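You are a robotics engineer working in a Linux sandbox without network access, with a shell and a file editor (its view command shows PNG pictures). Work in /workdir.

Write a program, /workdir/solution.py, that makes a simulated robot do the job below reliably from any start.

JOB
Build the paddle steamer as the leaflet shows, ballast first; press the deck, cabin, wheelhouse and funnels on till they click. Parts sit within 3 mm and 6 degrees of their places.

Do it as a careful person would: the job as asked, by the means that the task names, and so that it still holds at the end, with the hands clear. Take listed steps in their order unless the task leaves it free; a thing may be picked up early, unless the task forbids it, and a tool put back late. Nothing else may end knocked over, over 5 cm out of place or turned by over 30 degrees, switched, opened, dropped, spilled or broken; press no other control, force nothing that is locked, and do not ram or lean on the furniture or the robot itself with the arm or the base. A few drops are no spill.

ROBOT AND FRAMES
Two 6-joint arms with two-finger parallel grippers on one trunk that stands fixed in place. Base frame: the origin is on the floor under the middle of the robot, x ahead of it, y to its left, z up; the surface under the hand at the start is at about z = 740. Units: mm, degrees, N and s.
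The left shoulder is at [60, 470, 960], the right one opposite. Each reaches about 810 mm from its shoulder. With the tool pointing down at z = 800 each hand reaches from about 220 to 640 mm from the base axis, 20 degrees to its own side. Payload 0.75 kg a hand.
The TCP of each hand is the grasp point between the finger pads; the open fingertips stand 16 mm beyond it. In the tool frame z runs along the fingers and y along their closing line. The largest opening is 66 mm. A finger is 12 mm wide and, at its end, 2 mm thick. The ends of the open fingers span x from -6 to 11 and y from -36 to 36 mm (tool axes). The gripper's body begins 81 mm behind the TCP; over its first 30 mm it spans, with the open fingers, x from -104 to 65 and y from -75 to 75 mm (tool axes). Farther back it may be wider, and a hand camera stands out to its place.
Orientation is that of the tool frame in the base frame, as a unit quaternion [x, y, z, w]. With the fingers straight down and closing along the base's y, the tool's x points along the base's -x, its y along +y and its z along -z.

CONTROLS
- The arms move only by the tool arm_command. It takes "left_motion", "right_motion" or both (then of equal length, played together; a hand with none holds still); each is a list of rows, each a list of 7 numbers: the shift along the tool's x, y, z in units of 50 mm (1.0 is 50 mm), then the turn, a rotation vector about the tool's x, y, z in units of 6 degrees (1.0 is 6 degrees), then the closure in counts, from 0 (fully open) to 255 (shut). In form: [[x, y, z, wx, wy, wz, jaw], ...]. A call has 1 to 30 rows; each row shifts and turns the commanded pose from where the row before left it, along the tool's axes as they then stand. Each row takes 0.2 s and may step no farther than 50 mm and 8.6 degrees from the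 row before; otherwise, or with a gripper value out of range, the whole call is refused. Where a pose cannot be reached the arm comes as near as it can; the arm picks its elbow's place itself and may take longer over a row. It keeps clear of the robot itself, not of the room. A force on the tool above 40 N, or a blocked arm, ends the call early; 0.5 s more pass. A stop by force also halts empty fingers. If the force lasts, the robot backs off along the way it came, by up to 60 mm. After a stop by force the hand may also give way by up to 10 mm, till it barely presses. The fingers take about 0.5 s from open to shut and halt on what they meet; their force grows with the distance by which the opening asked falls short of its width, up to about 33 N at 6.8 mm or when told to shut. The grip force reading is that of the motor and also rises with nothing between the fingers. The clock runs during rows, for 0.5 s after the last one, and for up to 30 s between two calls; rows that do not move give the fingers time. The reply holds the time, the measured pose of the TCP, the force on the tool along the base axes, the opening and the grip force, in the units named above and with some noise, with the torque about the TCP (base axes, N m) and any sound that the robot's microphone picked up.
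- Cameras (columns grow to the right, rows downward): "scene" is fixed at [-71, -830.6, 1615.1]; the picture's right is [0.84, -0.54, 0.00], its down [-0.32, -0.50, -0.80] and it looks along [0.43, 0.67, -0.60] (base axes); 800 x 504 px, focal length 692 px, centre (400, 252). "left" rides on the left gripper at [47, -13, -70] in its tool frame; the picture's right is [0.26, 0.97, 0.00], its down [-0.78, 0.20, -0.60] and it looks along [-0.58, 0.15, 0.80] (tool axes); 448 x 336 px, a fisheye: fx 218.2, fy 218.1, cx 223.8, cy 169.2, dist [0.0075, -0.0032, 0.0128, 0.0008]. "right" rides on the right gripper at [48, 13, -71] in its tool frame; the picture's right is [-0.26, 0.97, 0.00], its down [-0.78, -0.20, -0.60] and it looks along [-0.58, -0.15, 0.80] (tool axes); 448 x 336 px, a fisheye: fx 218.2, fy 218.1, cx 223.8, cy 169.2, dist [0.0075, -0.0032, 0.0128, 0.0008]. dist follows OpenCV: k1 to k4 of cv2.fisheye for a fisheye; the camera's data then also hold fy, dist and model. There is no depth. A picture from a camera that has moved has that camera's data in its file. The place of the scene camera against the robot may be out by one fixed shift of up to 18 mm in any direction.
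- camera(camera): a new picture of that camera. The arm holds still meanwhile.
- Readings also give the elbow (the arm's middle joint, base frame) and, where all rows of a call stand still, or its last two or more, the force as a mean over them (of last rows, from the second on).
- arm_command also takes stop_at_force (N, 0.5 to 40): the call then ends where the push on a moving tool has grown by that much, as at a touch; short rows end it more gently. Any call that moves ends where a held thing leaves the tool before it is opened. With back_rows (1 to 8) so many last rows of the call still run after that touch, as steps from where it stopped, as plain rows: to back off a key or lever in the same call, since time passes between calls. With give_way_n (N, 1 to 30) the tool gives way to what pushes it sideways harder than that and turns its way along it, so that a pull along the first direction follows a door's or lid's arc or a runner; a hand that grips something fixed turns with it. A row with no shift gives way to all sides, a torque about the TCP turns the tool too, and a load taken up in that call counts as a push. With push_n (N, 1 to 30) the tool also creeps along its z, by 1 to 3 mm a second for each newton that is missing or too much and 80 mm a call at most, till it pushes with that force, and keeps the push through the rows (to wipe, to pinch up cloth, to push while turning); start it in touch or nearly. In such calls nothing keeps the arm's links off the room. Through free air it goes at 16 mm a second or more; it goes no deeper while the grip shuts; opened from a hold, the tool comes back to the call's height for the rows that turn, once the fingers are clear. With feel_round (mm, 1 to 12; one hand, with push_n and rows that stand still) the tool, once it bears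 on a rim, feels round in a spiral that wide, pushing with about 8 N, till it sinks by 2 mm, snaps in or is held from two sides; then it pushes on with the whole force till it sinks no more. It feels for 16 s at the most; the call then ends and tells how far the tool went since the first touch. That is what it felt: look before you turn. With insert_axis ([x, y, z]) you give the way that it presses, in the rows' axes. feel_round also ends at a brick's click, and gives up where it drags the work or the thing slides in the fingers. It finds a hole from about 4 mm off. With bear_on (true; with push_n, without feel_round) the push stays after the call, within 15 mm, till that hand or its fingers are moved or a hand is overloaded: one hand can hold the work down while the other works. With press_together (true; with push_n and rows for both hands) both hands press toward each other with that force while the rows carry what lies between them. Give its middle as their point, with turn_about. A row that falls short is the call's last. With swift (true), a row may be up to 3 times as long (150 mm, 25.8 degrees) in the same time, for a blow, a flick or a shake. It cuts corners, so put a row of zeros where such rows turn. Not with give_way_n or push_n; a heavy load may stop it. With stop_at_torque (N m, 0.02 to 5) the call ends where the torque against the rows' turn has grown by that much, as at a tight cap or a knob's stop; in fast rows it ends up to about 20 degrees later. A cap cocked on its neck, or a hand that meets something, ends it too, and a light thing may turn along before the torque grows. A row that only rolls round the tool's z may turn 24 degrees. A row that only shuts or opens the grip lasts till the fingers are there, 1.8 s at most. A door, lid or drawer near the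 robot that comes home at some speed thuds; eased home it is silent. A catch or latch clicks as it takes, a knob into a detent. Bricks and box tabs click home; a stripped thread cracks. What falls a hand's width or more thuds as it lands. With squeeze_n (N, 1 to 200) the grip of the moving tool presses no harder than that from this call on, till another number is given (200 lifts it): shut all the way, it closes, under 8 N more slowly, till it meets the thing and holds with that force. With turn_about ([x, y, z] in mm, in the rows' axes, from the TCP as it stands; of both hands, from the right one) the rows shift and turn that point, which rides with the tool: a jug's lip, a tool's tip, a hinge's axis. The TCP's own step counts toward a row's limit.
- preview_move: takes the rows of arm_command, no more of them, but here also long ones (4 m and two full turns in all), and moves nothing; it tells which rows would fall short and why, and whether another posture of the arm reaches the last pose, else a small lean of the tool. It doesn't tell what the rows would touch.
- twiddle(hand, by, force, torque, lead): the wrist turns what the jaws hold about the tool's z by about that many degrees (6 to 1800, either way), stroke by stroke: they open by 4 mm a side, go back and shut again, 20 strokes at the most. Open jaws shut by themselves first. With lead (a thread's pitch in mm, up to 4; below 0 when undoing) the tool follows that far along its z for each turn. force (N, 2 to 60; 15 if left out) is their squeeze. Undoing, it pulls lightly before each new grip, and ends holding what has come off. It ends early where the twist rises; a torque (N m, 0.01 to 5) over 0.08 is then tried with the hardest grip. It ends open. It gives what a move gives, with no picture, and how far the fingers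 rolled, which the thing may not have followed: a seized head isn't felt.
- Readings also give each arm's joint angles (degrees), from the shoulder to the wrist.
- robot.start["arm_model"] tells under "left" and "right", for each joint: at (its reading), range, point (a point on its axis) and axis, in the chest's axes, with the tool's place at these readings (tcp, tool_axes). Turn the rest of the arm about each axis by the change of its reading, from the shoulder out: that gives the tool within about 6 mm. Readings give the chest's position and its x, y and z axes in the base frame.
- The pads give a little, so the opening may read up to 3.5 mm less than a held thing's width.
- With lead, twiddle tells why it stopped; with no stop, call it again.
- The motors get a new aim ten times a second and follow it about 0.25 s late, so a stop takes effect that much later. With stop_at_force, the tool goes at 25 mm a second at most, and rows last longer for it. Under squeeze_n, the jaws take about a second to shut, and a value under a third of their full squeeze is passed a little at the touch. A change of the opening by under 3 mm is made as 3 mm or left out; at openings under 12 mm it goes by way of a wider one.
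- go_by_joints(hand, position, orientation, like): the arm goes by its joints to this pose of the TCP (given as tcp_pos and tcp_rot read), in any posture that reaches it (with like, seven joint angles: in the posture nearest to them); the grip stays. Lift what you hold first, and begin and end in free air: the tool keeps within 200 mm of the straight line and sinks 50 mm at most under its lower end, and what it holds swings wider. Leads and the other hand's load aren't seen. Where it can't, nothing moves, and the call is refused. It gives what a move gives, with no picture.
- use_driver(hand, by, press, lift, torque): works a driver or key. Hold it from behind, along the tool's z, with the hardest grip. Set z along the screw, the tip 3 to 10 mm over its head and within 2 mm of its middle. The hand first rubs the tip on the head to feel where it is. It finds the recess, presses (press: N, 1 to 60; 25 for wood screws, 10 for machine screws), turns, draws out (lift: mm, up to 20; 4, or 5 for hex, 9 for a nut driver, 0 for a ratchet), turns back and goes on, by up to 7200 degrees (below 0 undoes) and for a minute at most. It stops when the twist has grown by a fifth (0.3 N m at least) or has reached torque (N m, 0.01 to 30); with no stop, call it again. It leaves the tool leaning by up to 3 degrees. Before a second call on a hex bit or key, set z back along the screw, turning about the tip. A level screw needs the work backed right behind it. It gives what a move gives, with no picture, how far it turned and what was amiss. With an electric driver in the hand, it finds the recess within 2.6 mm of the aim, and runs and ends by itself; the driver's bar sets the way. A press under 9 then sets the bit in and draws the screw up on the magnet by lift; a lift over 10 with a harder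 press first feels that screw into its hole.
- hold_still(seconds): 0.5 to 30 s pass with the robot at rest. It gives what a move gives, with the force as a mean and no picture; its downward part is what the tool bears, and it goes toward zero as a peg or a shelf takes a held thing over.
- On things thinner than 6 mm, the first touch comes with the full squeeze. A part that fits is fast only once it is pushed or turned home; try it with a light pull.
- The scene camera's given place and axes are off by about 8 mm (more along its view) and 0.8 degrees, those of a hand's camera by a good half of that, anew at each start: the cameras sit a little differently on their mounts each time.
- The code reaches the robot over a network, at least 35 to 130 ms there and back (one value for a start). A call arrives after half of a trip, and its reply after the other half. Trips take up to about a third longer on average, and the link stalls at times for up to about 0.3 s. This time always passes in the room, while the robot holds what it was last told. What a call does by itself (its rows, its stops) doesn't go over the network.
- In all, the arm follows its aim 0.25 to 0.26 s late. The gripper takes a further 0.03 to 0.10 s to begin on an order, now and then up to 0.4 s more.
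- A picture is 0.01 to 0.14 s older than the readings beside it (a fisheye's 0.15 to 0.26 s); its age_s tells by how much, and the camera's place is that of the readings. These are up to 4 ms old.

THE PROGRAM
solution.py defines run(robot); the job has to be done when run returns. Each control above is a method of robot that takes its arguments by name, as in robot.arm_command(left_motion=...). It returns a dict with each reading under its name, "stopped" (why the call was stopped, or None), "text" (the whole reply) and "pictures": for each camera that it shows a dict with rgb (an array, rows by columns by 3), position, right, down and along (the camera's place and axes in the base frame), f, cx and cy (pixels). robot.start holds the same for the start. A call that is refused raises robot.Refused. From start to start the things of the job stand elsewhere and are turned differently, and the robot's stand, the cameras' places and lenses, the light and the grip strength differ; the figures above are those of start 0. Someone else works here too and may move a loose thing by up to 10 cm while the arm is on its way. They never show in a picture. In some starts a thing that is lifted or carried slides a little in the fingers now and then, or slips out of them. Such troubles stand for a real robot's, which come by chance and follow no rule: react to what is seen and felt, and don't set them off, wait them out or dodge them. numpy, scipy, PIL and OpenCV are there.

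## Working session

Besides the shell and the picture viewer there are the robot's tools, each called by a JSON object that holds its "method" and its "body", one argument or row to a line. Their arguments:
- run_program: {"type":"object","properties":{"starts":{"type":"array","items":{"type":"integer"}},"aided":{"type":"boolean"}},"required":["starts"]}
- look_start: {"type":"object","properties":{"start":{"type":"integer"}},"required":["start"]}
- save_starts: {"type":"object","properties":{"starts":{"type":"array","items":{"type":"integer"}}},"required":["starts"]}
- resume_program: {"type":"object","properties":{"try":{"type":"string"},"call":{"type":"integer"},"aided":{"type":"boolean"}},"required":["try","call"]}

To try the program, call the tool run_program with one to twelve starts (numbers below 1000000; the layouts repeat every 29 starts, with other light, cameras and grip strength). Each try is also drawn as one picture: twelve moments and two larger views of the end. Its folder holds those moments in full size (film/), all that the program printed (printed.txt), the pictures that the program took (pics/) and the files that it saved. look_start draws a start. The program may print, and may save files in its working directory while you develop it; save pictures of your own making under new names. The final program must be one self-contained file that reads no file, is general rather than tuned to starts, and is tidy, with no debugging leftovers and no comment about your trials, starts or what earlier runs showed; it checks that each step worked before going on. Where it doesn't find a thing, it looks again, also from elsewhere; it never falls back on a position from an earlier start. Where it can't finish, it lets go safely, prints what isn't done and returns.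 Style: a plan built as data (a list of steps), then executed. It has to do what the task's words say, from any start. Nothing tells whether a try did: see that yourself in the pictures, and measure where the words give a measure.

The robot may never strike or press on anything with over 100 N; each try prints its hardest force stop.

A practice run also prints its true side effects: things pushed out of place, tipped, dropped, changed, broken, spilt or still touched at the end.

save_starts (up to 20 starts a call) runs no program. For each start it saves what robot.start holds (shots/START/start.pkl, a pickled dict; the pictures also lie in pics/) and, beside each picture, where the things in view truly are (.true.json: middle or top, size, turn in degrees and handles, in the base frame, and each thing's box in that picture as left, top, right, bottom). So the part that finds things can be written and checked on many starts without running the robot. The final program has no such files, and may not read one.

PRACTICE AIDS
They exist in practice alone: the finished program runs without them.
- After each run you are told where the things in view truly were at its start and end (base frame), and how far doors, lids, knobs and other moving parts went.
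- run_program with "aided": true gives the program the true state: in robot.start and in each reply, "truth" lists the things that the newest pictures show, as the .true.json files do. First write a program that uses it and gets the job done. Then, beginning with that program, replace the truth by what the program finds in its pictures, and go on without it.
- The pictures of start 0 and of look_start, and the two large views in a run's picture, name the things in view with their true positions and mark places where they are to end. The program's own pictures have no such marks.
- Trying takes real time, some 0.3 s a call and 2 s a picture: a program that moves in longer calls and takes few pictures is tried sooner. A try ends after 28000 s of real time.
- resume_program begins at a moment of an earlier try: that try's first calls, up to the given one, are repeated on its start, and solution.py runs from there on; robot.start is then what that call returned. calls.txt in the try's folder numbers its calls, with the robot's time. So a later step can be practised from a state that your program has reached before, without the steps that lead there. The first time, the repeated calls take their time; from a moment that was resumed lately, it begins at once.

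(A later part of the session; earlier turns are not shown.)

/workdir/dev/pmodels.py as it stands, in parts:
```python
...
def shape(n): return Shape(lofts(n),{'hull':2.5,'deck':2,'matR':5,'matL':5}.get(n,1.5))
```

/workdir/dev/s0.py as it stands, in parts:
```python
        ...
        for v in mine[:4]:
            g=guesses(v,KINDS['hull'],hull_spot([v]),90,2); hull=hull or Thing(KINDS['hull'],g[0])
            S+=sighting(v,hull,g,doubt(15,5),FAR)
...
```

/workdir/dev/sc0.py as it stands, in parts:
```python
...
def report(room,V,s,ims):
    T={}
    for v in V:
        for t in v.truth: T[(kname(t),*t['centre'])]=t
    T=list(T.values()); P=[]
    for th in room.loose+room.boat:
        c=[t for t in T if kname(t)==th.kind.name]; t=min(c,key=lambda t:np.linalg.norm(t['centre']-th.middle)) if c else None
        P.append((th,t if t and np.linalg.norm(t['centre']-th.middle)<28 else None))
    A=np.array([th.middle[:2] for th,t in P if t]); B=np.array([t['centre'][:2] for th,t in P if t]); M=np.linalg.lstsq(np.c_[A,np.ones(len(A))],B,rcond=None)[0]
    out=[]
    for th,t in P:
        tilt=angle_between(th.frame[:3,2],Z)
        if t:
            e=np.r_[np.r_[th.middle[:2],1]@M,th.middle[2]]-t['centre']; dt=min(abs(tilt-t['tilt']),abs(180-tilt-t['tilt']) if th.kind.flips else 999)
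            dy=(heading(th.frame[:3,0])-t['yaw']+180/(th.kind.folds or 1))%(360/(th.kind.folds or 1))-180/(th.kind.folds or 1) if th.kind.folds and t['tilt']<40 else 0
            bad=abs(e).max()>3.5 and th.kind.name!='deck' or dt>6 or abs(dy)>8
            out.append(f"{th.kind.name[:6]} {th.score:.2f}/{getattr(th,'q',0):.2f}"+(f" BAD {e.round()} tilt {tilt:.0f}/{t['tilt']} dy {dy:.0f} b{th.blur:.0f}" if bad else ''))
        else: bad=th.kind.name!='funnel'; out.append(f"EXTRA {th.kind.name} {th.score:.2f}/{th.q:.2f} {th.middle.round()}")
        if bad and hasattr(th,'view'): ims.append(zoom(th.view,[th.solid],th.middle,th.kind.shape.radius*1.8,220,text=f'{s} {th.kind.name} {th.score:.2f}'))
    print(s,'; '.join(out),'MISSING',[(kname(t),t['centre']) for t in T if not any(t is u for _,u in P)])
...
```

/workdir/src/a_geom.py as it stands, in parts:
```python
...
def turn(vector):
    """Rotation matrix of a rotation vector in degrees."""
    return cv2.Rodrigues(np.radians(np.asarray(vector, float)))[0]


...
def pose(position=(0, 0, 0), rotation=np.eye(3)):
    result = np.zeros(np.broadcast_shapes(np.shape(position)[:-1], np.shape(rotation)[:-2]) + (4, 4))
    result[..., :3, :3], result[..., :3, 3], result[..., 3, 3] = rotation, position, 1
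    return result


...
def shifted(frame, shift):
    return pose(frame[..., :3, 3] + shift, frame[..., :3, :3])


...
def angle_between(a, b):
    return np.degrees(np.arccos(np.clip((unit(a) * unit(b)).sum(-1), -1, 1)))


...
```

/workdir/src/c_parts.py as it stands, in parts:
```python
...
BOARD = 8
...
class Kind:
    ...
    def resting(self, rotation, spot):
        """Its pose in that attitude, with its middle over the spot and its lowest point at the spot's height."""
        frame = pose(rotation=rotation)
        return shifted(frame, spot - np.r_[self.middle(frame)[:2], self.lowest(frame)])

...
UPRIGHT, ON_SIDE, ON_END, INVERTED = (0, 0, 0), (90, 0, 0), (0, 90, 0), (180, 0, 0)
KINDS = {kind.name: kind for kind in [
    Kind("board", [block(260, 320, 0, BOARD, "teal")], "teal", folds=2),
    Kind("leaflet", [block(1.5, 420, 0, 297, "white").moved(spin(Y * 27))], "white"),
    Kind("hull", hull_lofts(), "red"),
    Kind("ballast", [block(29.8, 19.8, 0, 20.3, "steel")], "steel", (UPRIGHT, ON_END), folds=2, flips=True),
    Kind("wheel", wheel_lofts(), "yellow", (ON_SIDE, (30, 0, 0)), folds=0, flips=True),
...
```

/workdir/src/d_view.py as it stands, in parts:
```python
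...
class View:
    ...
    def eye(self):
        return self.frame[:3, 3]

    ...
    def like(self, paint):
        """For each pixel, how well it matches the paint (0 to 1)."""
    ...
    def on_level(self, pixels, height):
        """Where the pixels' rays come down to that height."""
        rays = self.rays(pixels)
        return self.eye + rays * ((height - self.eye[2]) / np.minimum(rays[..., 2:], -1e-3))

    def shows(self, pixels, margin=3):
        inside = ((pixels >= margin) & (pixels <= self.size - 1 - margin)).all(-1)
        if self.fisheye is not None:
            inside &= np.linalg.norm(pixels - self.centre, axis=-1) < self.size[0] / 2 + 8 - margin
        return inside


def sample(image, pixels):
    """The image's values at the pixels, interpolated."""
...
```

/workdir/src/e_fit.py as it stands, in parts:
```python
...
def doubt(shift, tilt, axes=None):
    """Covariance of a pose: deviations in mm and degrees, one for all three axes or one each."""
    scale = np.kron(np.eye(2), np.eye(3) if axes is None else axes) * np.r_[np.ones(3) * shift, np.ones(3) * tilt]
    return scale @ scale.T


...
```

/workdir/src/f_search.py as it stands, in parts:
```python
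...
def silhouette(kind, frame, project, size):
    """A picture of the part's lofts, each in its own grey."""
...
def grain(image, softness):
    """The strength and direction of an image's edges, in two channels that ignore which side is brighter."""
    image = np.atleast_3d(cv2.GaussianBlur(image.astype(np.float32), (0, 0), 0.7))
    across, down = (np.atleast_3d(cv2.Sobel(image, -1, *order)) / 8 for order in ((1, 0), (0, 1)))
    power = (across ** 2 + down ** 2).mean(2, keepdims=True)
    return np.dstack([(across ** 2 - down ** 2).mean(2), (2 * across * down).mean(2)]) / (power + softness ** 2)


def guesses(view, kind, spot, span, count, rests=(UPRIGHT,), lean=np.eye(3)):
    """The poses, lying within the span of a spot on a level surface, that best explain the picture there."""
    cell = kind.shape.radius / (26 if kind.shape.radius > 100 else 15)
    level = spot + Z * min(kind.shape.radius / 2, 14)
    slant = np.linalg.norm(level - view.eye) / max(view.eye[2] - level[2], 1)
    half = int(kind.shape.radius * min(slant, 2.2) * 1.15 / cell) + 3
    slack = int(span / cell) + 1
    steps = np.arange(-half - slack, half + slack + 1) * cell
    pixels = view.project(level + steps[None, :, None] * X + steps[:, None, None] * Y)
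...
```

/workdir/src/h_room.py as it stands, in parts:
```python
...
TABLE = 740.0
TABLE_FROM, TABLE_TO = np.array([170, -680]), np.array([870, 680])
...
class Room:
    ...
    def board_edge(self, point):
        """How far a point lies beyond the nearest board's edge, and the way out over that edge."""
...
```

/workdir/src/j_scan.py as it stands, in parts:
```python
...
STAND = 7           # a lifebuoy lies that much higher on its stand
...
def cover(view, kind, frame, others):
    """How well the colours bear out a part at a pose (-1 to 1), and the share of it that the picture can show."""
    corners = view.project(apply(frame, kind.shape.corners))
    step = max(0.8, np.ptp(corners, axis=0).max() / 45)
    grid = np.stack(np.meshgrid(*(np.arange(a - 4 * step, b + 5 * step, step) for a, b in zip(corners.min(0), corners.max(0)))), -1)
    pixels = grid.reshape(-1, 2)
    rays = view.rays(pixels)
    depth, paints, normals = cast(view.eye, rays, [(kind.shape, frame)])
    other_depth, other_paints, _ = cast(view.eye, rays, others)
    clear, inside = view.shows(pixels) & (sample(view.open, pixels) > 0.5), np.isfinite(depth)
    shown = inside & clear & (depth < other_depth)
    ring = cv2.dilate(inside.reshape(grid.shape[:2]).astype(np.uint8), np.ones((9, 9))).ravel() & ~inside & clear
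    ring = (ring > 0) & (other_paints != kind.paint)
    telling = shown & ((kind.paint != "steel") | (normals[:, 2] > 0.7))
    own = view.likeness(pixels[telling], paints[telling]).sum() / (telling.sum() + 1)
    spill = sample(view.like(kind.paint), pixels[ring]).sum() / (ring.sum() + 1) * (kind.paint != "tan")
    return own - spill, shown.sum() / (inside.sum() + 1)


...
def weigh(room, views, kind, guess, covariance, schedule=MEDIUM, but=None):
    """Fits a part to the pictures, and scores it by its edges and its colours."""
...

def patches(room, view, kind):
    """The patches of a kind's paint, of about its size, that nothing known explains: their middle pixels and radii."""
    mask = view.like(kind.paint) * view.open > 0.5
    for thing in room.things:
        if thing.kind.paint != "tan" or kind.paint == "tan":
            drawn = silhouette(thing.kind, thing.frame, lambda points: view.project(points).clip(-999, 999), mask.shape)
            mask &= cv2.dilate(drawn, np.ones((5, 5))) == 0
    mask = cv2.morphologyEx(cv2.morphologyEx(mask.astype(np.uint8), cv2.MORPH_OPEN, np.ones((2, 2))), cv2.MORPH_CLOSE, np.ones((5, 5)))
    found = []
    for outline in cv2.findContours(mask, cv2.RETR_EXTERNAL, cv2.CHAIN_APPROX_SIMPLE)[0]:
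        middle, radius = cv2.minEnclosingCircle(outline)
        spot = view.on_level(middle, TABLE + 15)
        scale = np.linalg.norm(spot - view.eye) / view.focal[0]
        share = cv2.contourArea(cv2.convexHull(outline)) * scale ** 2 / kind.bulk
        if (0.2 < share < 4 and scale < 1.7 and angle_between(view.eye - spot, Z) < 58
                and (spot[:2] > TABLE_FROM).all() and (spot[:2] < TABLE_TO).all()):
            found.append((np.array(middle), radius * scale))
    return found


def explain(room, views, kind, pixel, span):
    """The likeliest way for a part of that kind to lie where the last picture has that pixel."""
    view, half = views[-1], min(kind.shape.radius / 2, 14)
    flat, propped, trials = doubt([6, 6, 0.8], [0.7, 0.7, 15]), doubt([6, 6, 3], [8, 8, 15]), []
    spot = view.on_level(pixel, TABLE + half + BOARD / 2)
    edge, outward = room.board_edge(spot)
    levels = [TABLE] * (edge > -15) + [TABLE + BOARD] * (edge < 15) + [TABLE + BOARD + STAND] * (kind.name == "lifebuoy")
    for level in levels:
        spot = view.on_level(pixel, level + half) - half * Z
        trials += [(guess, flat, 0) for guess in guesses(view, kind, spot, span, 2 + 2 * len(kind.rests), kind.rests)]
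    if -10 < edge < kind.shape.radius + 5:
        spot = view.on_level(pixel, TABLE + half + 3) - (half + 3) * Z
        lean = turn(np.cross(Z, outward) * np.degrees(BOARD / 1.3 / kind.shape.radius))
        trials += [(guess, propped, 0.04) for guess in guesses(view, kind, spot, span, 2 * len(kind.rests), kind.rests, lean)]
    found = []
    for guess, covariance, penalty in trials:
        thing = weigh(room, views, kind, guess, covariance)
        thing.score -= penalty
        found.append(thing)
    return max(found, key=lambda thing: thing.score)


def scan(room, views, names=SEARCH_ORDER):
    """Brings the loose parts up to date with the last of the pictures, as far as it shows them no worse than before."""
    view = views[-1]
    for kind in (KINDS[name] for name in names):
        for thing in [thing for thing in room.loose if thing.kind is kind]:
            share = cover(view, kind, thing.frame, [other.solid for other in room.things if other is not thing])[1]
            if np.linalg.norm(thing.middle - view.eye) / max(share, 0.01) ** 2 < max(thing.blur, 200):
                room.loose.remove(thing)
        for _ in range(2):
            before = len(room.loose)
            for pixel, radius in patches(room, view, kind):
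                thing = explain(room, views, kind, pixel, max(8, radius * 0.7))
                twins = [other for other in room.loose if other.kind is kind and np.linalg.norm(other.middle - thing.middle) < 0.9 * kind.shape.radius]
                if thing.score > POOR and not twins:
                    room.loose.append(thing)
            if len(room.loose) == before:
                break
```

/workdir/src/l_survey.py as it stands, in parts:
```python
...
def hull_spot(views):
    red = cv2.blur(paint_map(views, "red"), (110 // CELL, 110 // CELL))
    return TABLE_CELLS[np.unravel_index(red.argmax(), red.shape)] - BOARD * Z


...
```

View /workdir/v/m.png

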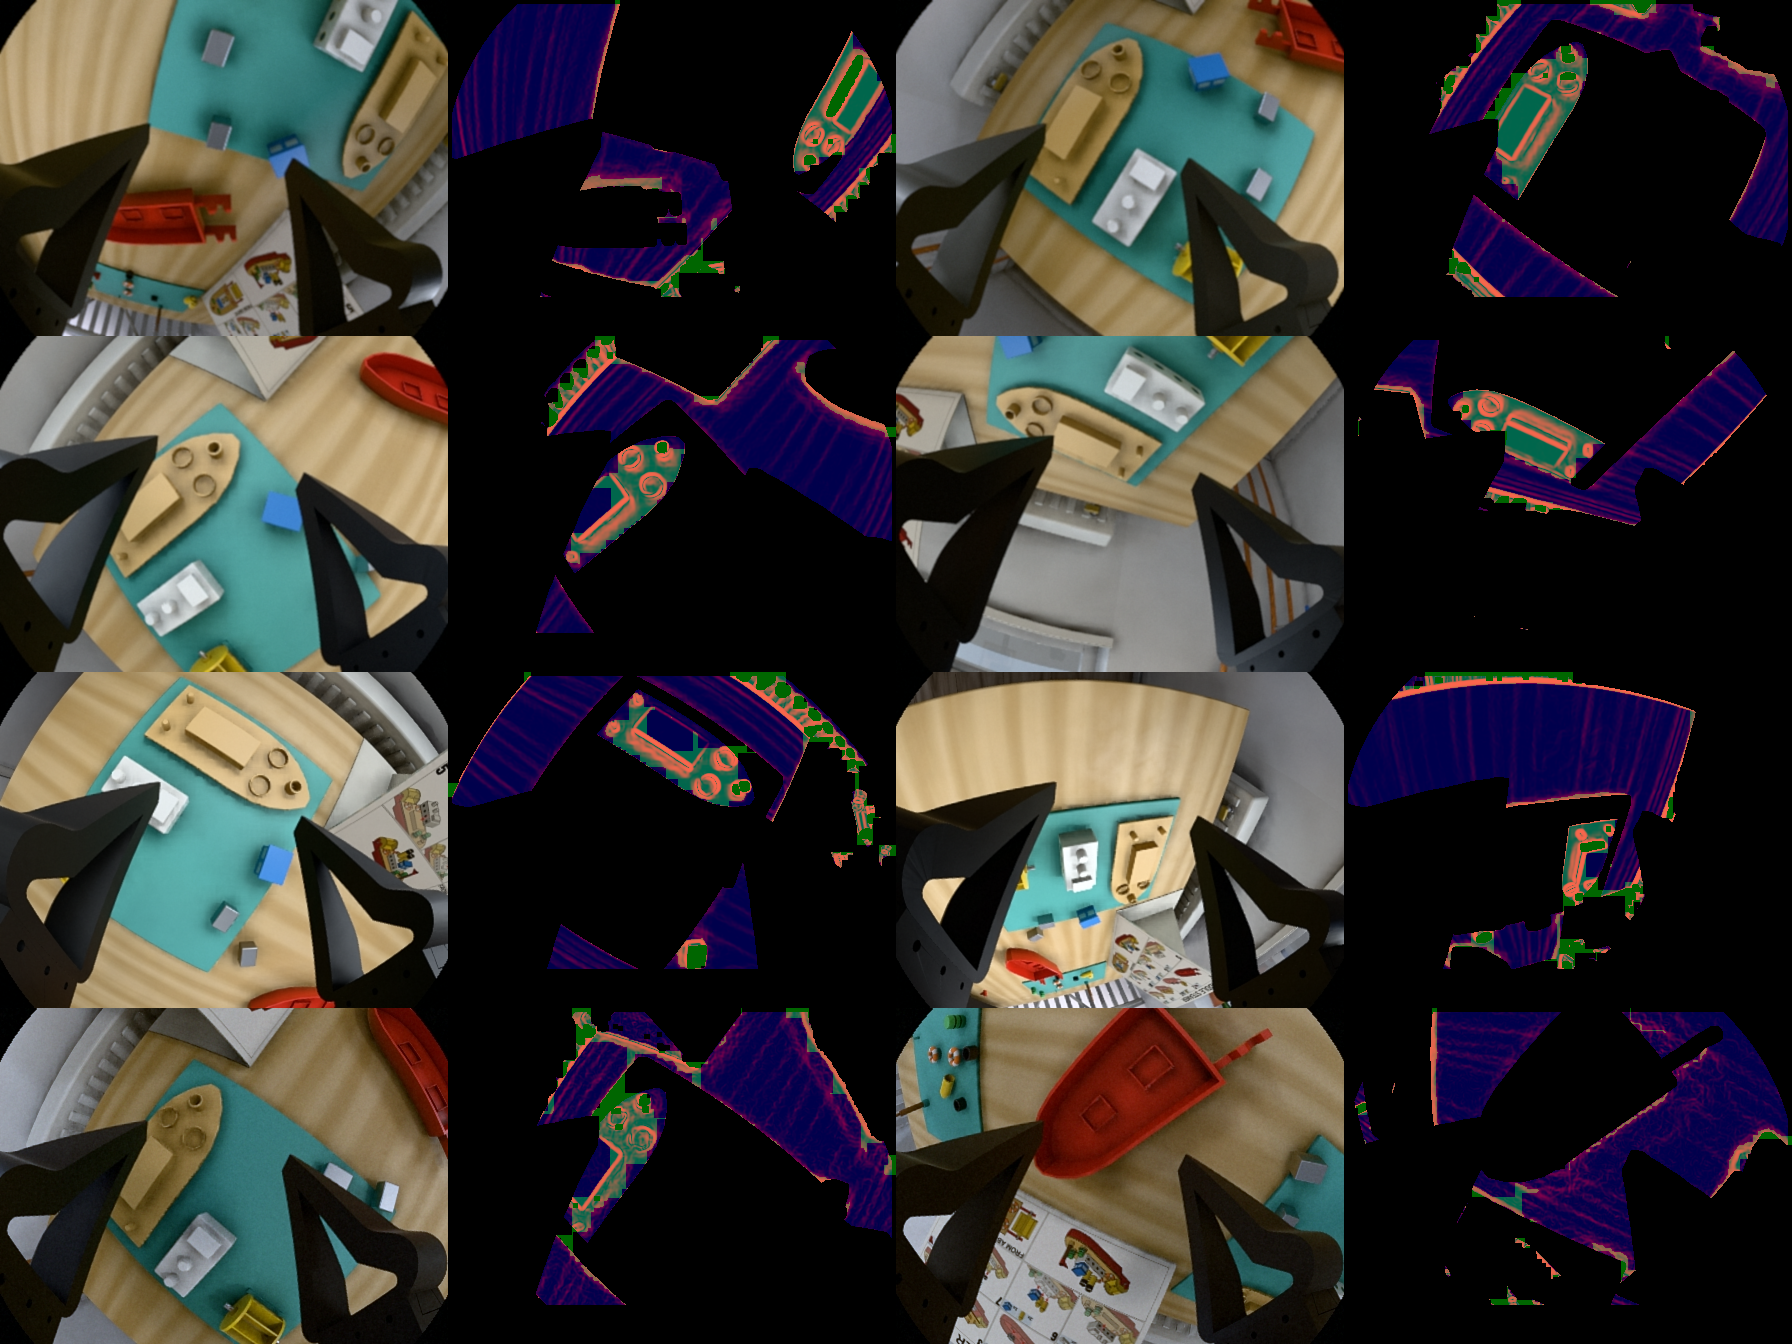

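```bash
cd /workdir && python - <<'E'
p='src/f_search.py'; s=open(p).read()
a=s.index('def guesses')
s=s[:a]+'''def guesses(view, kind, pixel, span, ground, rest=UPRIGHT, lean=np.eye(3), count=2):
    """The poses, lying on the ground within the span of where the pixel looks, that best explain the picture there."""
    height = kind.middle(kind.resting(lean @ turn(rest), ground * Z))[2]
    level = view.on_level(pixel, height)
    spot, cell = np.r_[level[:2], ground], kind.shape.radius / (26 if kind.shape.radius > 45 else 15)
    slant = np.linalg.norm(level - view.eye) / max(view.eye[2] - height, 1)
    half, slack = int(kind.shape.radius * min(slant, 2.2) * 1.15 / cell) + 3, int(span / cell) + 1
    steps = np.arange(-half - slack, half + slack + 1) * cell
    pixels = view.project(level + steps[None, :, None] * X + steps[:, None, None] * Y)
    open_ = view.shows(pixels) * sample(view.open, pixels)
    paint = (sample(view.like(kind.paint), pixels) - 0.5) * open_
    lines = grain(np.log(sample(view.rgb, pixels) + 30), 0.03) * cv2.erode(open_, np.ones((5, 5)))[..., None]
    scene = np.dstack([paint, cv2.GaussianBlur(lines, (0, 0), 1)]).astype(np.float32)

    def project(points):
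        rays = points - view.eye
        flat = view.eye + rays * ((height - view.eye[2]) / np.minimum(rays[:, 2:], -1))
        return np.clip((flat - level)[:, :2] / cell + half, -1000, 1000)

    upright = abs(turn(rest)[2, 2])
    arc = 360 / (kind.folds or 360) if upright > 0.99 else 180 if kind.flips and upright < 0.1 else 360
    found = []
    for yaw in np.arange(0, arc, 5 if kind.shape.radius > 100 else 15):
        frame = kind.resting(lean @ turn(Z * yaw) @ turn(rest), spot)
        drawn = painted = silhouette(kind, frame, project, (2 * half + 1,) * 2)
        if kind.paint == "steel":       # only its top shows the metal; the sides mirror the table
            painted = silhouette(kind, pose(Z * (2 * height - ground), np.diag([1, 1, 0])) @ frame, project, drawn.shape)
        inside, edges = (painted > 0).astype(np.float32), grain(drawn, 8)
        ring = cv2.dilate(inside, np.ones((5, 5))) - inside
        region = inside / (inside.sum() + 1) - ring / (ring.sum() + 1)
        template = np.dstack([region * (0.4 if kind.paint == "tan" else 1), edges / ((edges ** 2).sum() + 1)])
        _, score, _, place = cv2.minMaxLoc(cv2.matchTemplate(scene, template.astype(np.float32), cv2.TM_CCORR))
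        found.append((score, yaw, shifted(frame, np.r_[np.subtract(place, slack), 0] * cell)))
    best = []
    for _, yaw, frame in sorted(found, key=lambda entry: -entry[0]):
        if all(abs((yaw - other + arc / 2) % arc - arc / 2) > 25 for other, _ in best):
            best.append((yaw, frame))
    return [frame for _, frame in best[:count]]
'''
open(p,'w').write(s)
p='dev/s0.py'; s=open(p).read()
s=s.replace("g=guesses(v,KINDS['hull'],hull_spot([v]),90,2)","g=guesses(v,KINDS['hull'],v.project(hull_spot([v])),90,TABLE)")
open(p,'w').write(s)
p='src/j_scan.py'; s=open(p).read()
a=s.index('def patches'); b=s.index('def scan')
s=s[:a]+'''def patches(room, view, kind):
    """The patches of a kind's paint, of about its size, that nothing known explains: their middle pixels and radii."""
    mask, gap, speck = (view.like(kind.paint) * view.open > 0.5).astype(np.uint8), 5, 2
    if kind.paint == "tan":         # the table has the same colour, but lacks the sharp shading
        shading = np.linalg.norm(grain(np.log(view.hsv[2] + 0.1), 0.03), axis=2)
        mask, gap, speck = cv2.erode(mask, np.ones((5, 5))) * (shading > 0.5), 21, 11
    for thing in room.things:
        if thing.kind.paint != "tan" or kind.paint == "tan":
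            drawn = silhouette(thing.kind, thing.frame, lambda points: view.project(points).clip(-999, 999), mask.shape)
            mask *= cv2.dilate(drawn, np.ones((5, 5))) == 0
    mask = cv2.morphologyEx(cv2.morphologyEx(mask, cv2.MORPH_CLOSE, np.ones((gap, gap))), cv2.MORPH_OPEN, np.ones((speck, speck)))
    found = []
    for outline in cv2.findContours(mask, cv2.RETR_EXTERNAL, cv2.CHAIN_APPROX_SIMPLE)[0]:
        middle, radius = cv2.minEnclosingCircle(outline)
        spot = view.on_level(middle, TABLE + 20)
        scale = np.linalg.norm(spot - view.eye) / view.focal[0]
        share = cv2.contourArea(cv2.convexHull(outline)) * scale ** 2 / kind.bulk
        if (0.2 < share < 4 and scale < 1.6 and angle_between(view.eye - spot, Z) < 55
                and (spot[:2] > TABLE_FROM).all() and (spot[:2] < TABLE_TO).all()):
            found.append((np.array(middle), radius * scale))
    return found


def explain(room, views, kind, pixel, span):
    """The likeliest way for a part of that kind to lie where the last picture has that pixel."""
    flat, propped, trials = doubt([6, 6, 0.8], [0.7, 0.7, 15]), doubt([6, 6, 3], [8, 8, 15]), []
    for rest in kind.rests:
        oddness = 0.1 if rest == INVERTED else 0 if rest == kind.rests[0] else 0.03
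        height = kind.middle(kind.resting(turn(rest), TABLE * Z))[2]
        edge, outward = room.board_edge(views[-1].on_level(pixel, height + BOARD / 2))
        grounds = [TABLE] * (edge > -15) + [TABLE + BOARD] * (edge < 15) + [TABLE + BOARD + STAND] * (kind.name == "lifebuoy")
        for ground in grounds:
            trials += [(guess, flat, oddness) for guess in guesses(views[-1], kind, pixel, span, ground, rest)]
        if -10 < edge < kind.shape.radius + 5:
            lean = turn(np.cross(Z, outward) * np.degrees(BOARD / 1.3 / kind.shape.radius))
            trials += [(guess, propped, oddness + 0.04) for guess in guesses(views[-1], kind, pixel, span, TABLE, rest, lean)]
    found = [weigh(room, views, kind, guess, covariance) for guess, covariance, _ in trials]
    for thing, (*_, oddness) in zip(found, trials):
        thing.score -= oddness
    return max(found, key=lambda thing: thing.score)


'''+s[b:]
s=s.replace("max(8, radius * 0.7))","max(radius, kind.shape.radius) * 0.7)")
s=s.replace('''    spill = sample(view.like(kind.paint), pixels[ring]).sum() / (ring.sum() + 1) * (kind.paint != "tan")
    return own - spill,''','''    spill = 0.25 if kind.paint == "tan" else sample(view.like(kind.paint), pixels[ring]).sum() / (ring.sum() + 1)
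    return own - spill,''')
open(p,'w').write(s)
p='dev/sc0.py'; s=open(p).read()
s=s.replace("tilt=angle_between(th.frame[:3,2],Z)","tilt=angle_between(th.frame[:3,2],Z); tilt=abs(90-tilt) if th.kind.name=='wheel' else tilt")
s=s.replace("bad=abs(e).max()>3.5 and th.kind.name!='deck' or","bad=abs(e).max()>(3.5 if th.kind.name!='deck' else 6) or")
s=s.replace("th.kind.name[:6]","th.kind.name[-6:]").replace("else: bad=th.kind.name!='funnel';","else: bad=th.kind.name!='funnel' or th.score<1.3;")
open(p,'w').write(s)
E
cd dev; export OMP_NUM_THREADS=1 OPENBLAS_NUM_THREADS=1; (python sc0.py m 1 8 10 14 > a.txt 2>&1 &  python sc0.py n 2 16 19 23 > b.txt 2>&1; wait); cat a.txt b.txt; python -c "
import cv2,numpy as np
cv2.imwrite('../v/m.png',np.vstack([cv2.imread('../v/m.png'),cv2.imread('../v/n.png')]))"
```

```text
1 allast 1.21/0.40; allast 1.35/0.50; deck 1.28/0.56; cabin 1.58/0.63; lhouse 1.34/0.46; EXTRA funnel 1.22/0.47 [556. 381. 758.]; EXTRA mast 0.93/0.44 [756. 578. 746.]; EXTRA ballast 0.98/0.34 [718. 612. 750.]; EXTRA ballast 1.01/0.33 [691. 586. 750.]; wheel 1.22/0.45; EXTRA ballast 0.97/0.34 [476. 640. 750.]; febuoy 1.41/0.68; EXTRA funnel 1.57/0.74 [ 678. -303.  758.]; ennant 1.17/0.50; el top 1.34/0.56; funnel 1.15/0.58; febuoy 1.51/0.74; mast 1.13/0.46; el top 1.35/0.50 BAD [-1. -1.  4.] tilt 90/0 dy 0 b292; barrel 0.95/0.32; barrel 1.10/0.39; hull 0.00/0.00 MISSING []
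  time 23
8 EXTRA mast 0.92/0.32 [440. -49. 746.]; EXTRA cabin 1.07/0.22 [739. 153. 762.]; allast 1.26/0.42; allast 1.26/0.36; deck 1.25/0.51; cabin 1.45/0.53; lhouse 1.27/0.47 BAD [ 1. -4. -0.] tilt 0/0 dy -2 b301; wheel 1.39/0.48; EXTRA deck 0.88/0.14 [209. 374. 757.]; EXTRA cabin 1.12/0.31 [215. 665. 763.]; funnel 1.53/0.65; febuoy 1.37/0.64; EXTRA funnel 0.98/0.33 [ 658. -286.  771.]; el top 1.17/0.47 BAD [-3. -1.  4.] tilt 90/0 dy 0 b214; el top 1.13/0.38 BAD [-0. -0.  4.] tilt 90/0 dy 0 b205; EXTRA cabin 0.85/0.30 [ 753. -200.  762.]; febuoy 1.33/0.62; EXTRA mast 1.09/0.35 [ 614. -320.  754.]; ennant 1.13/0.43; barrel 1.09/0.37; barrel 1.11/0.40; hull 0.00/0.00 MISSING [('mast', [610.0, -360.0, 796.0])]
  time 13
10 lhouse 1.57/0.67; allast 1.33/0.46; allast 1.24/0.39; EXTRA mast 0.96/0.46 [739. 353. 754.]; cabin 1.47/0.56 BAD [-1. -1. -3.] tilt 0/11 dy 1 b248; wheel 1.34/0.50; EXTRA deck 0.91/0.17 [211. 390. 757.]; febuoy 1.29/0.61; barrel 1.10/0.31; mast 1.07/0.42; el top 1.24/0.50 BAD [-1.  0.  4.] tilt 90/0 dy 0 b239; el top 1.12/0.38 BAD [-1.  1.  4.] tilt 90/0 dy 0 b215; funnel 1.31/0.51; EXTRA funnel 1.04/0.35 [ 670. -273.  771.]; barrel 1.22/0.38; febuoy 0.98/0.36 BAD [ 8. -6. -7.] tilt 0/0 dy 0 b333; ennant 1.32/0.49; hull 0.00/0.00 MISSING [('deck', [739.0, 358.0, 761.0])]
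  time 18
14 lhouse 1.39/0.51; allast 1.46/0.53; EXTRA deck 0.86/0.12 [660. 139. 757.]; allast 1.34/0.46; cabin 1.54/0.63; wheel 1.46/0.53; EXTRA mast 1.09/0.41 [722. 389. 754.]; febuoy 1.39/0.66; febuoy 1.38/0.68; funnel 1.50/0.66; EXTRA funnel 1.51/0.67 [ 665. -230.  758.]; ennant 1.57/0.70; el top 1.24/0.46 BAD [-1. -2.  4.] tilt 90/0 dy 0 b232; el top 1.08/0.36 BAD [0. 1. 4.] tilt 90/0 dy 0 b214; EXTRA mast 1.16/0.42 [ 622. -307.  754.]; barrel 1.39/0.50; barrel 0.97/0.26; hull 0.00/0.00 MISSING [('mast', [610.0, -360.0, 796.0]), ('deck', [727.0, 365.0, 761.0])]
  time 13
2 lhouse 1.39/0.54; allast 1.37/0.48; allast 1.38/0.49; EXTRA deck 0.85/0.11 [668.  52. 757.]; deck 1.31/0.59; wheel 1.46/0.57; cabin 1.21/0.47; el top 1.14/0.39 BAD [1. 0. 4.] tilt 90/0 dy 0 b216; funnel 1.59/0.74; febuoy 1.17/0.53; febuoy 1.30/0.61; funnel 1.49/0.65; ennant 1.46/0.59; el top 1.21/0.48 BAD [-0. -2.  4.] tilt 90/0 dy 0 b243; barrel 1.14/0.46; barrel 1.18/0.42; EXTRA deck 0.89/0.14 [ 217. -230.  757.]; hull 0.00/0.00 MISSING [('mast', [605.0, -469.0, 796.0])]
  time 17
16 EXTRA mast 0.91/0.14 [ 429. -103.  746.]; cabin 1.49/0.57; allast 1.35/0.49; deck 1.37/0.65; lhouse 1.27/0.49; wheel 1.35/0.52; allast 1.29/0.41 BAD [-2. -2. -0.] tilt 0/90 dy 0 b256; febuoy 1.31/0.61; EXTRA funnel 0.88/0.42 [ 631. -336.  758.]; funnel 1.13/0.55; el top 1.23/0.50 BAD [ 2. -0. -1.] tilt 90/29 dy 0 b265; febuoy 1.28/0.56; el top 1.12/0.46 BAD [-2. -4.  4.] tilt 90/0 dy 0 b276; barrel 1.40/0.52; barrel 1.40/0.52; ennant 1.15/0.45; hull 0.00/0.00 MISSING [('mast', [610.0, -460.0, 796.0])]
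  time 15
19 EXTRA mast 0.89/0.28 [425. 130. 746.]; allast 1.41/0.55 BAD [-1. -2. -8.] tilt 0/0 dy -0 b225; allast 1.27/0.49; EXTRA funnel 1.03/0.31 [542. 454. 758.]; deck 1.15/0.46; cabin 1.60/0.64; wheel 1.39/0.53; lhouse 1.43/0.55; EXTRA deck 0.90/0.15 [213. 252. 757.]; febuoy 1.42/0.70; funnel 1.60/0.75; barrel 1.42/0.54; mast 1.18/0.49; el top 1.28/0.51 BAD [-1. -2.  4.] tilt 90/0 dy 0 b235; el top 1.44/0.68 BAD [ 1.  4. -8.] tilt 0/0 dy 0 b259; funnel 1.38/0.62; barrel 1.36/0.49; EXTRA deck 0.91/0.17 [ 211. -475.  757.]; EXTRA cabin 0.85/0.31 [ 547. -629.  763.]; ennant 1.40/0.55 BAD [-2.  1.  1.] tilt 82/90 dy 0 b233; EXTRA deck 0.88/0.13 [ 220. -270.  757.]; febuoy 1.21/0.50; hull 0.00/0.00 MISSING []
  time 21
23 allast 1.40/0.50 BAD [-0. -0.  0.] tilt 0/90 dy 0 b226; EXTRA pennant 1.34/0.34 [569. 117. 751.]; EXTRA pennant 1.27/0.31 [524. 169. 745.]; deck 1.33/0.63; lhouse 1.36/0.46; allast 1.41/0.51; cabin 1.54/0.58; wheel 1.15/0.50 BAD [-1.  1.  1.] tilt 0/34 dy 0 b394; febuoy 1.30/0.63; mast 1.03/0.36; el top 1.24/0.45 BAD [-0. -1.  4.] tilt 90/0 dy 0 b234; el top 1.12/0.38 BAD [-1. -0.  4.] tilt 90/0 dy 0 b223; febuoy 1.11/0.52; funnel 1.33/0.52; EXTRA funnel 1.47/0.60 [ 681. -238.  758.]; ennant 0.87/0.29; barrel 1.30/0.41; barrel 1.02/0.30 BAD [ 4. -0.  2.] tilt 20/0 dy 0 b231; hull 0.00/0.00 MISSING []
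  time 14
```

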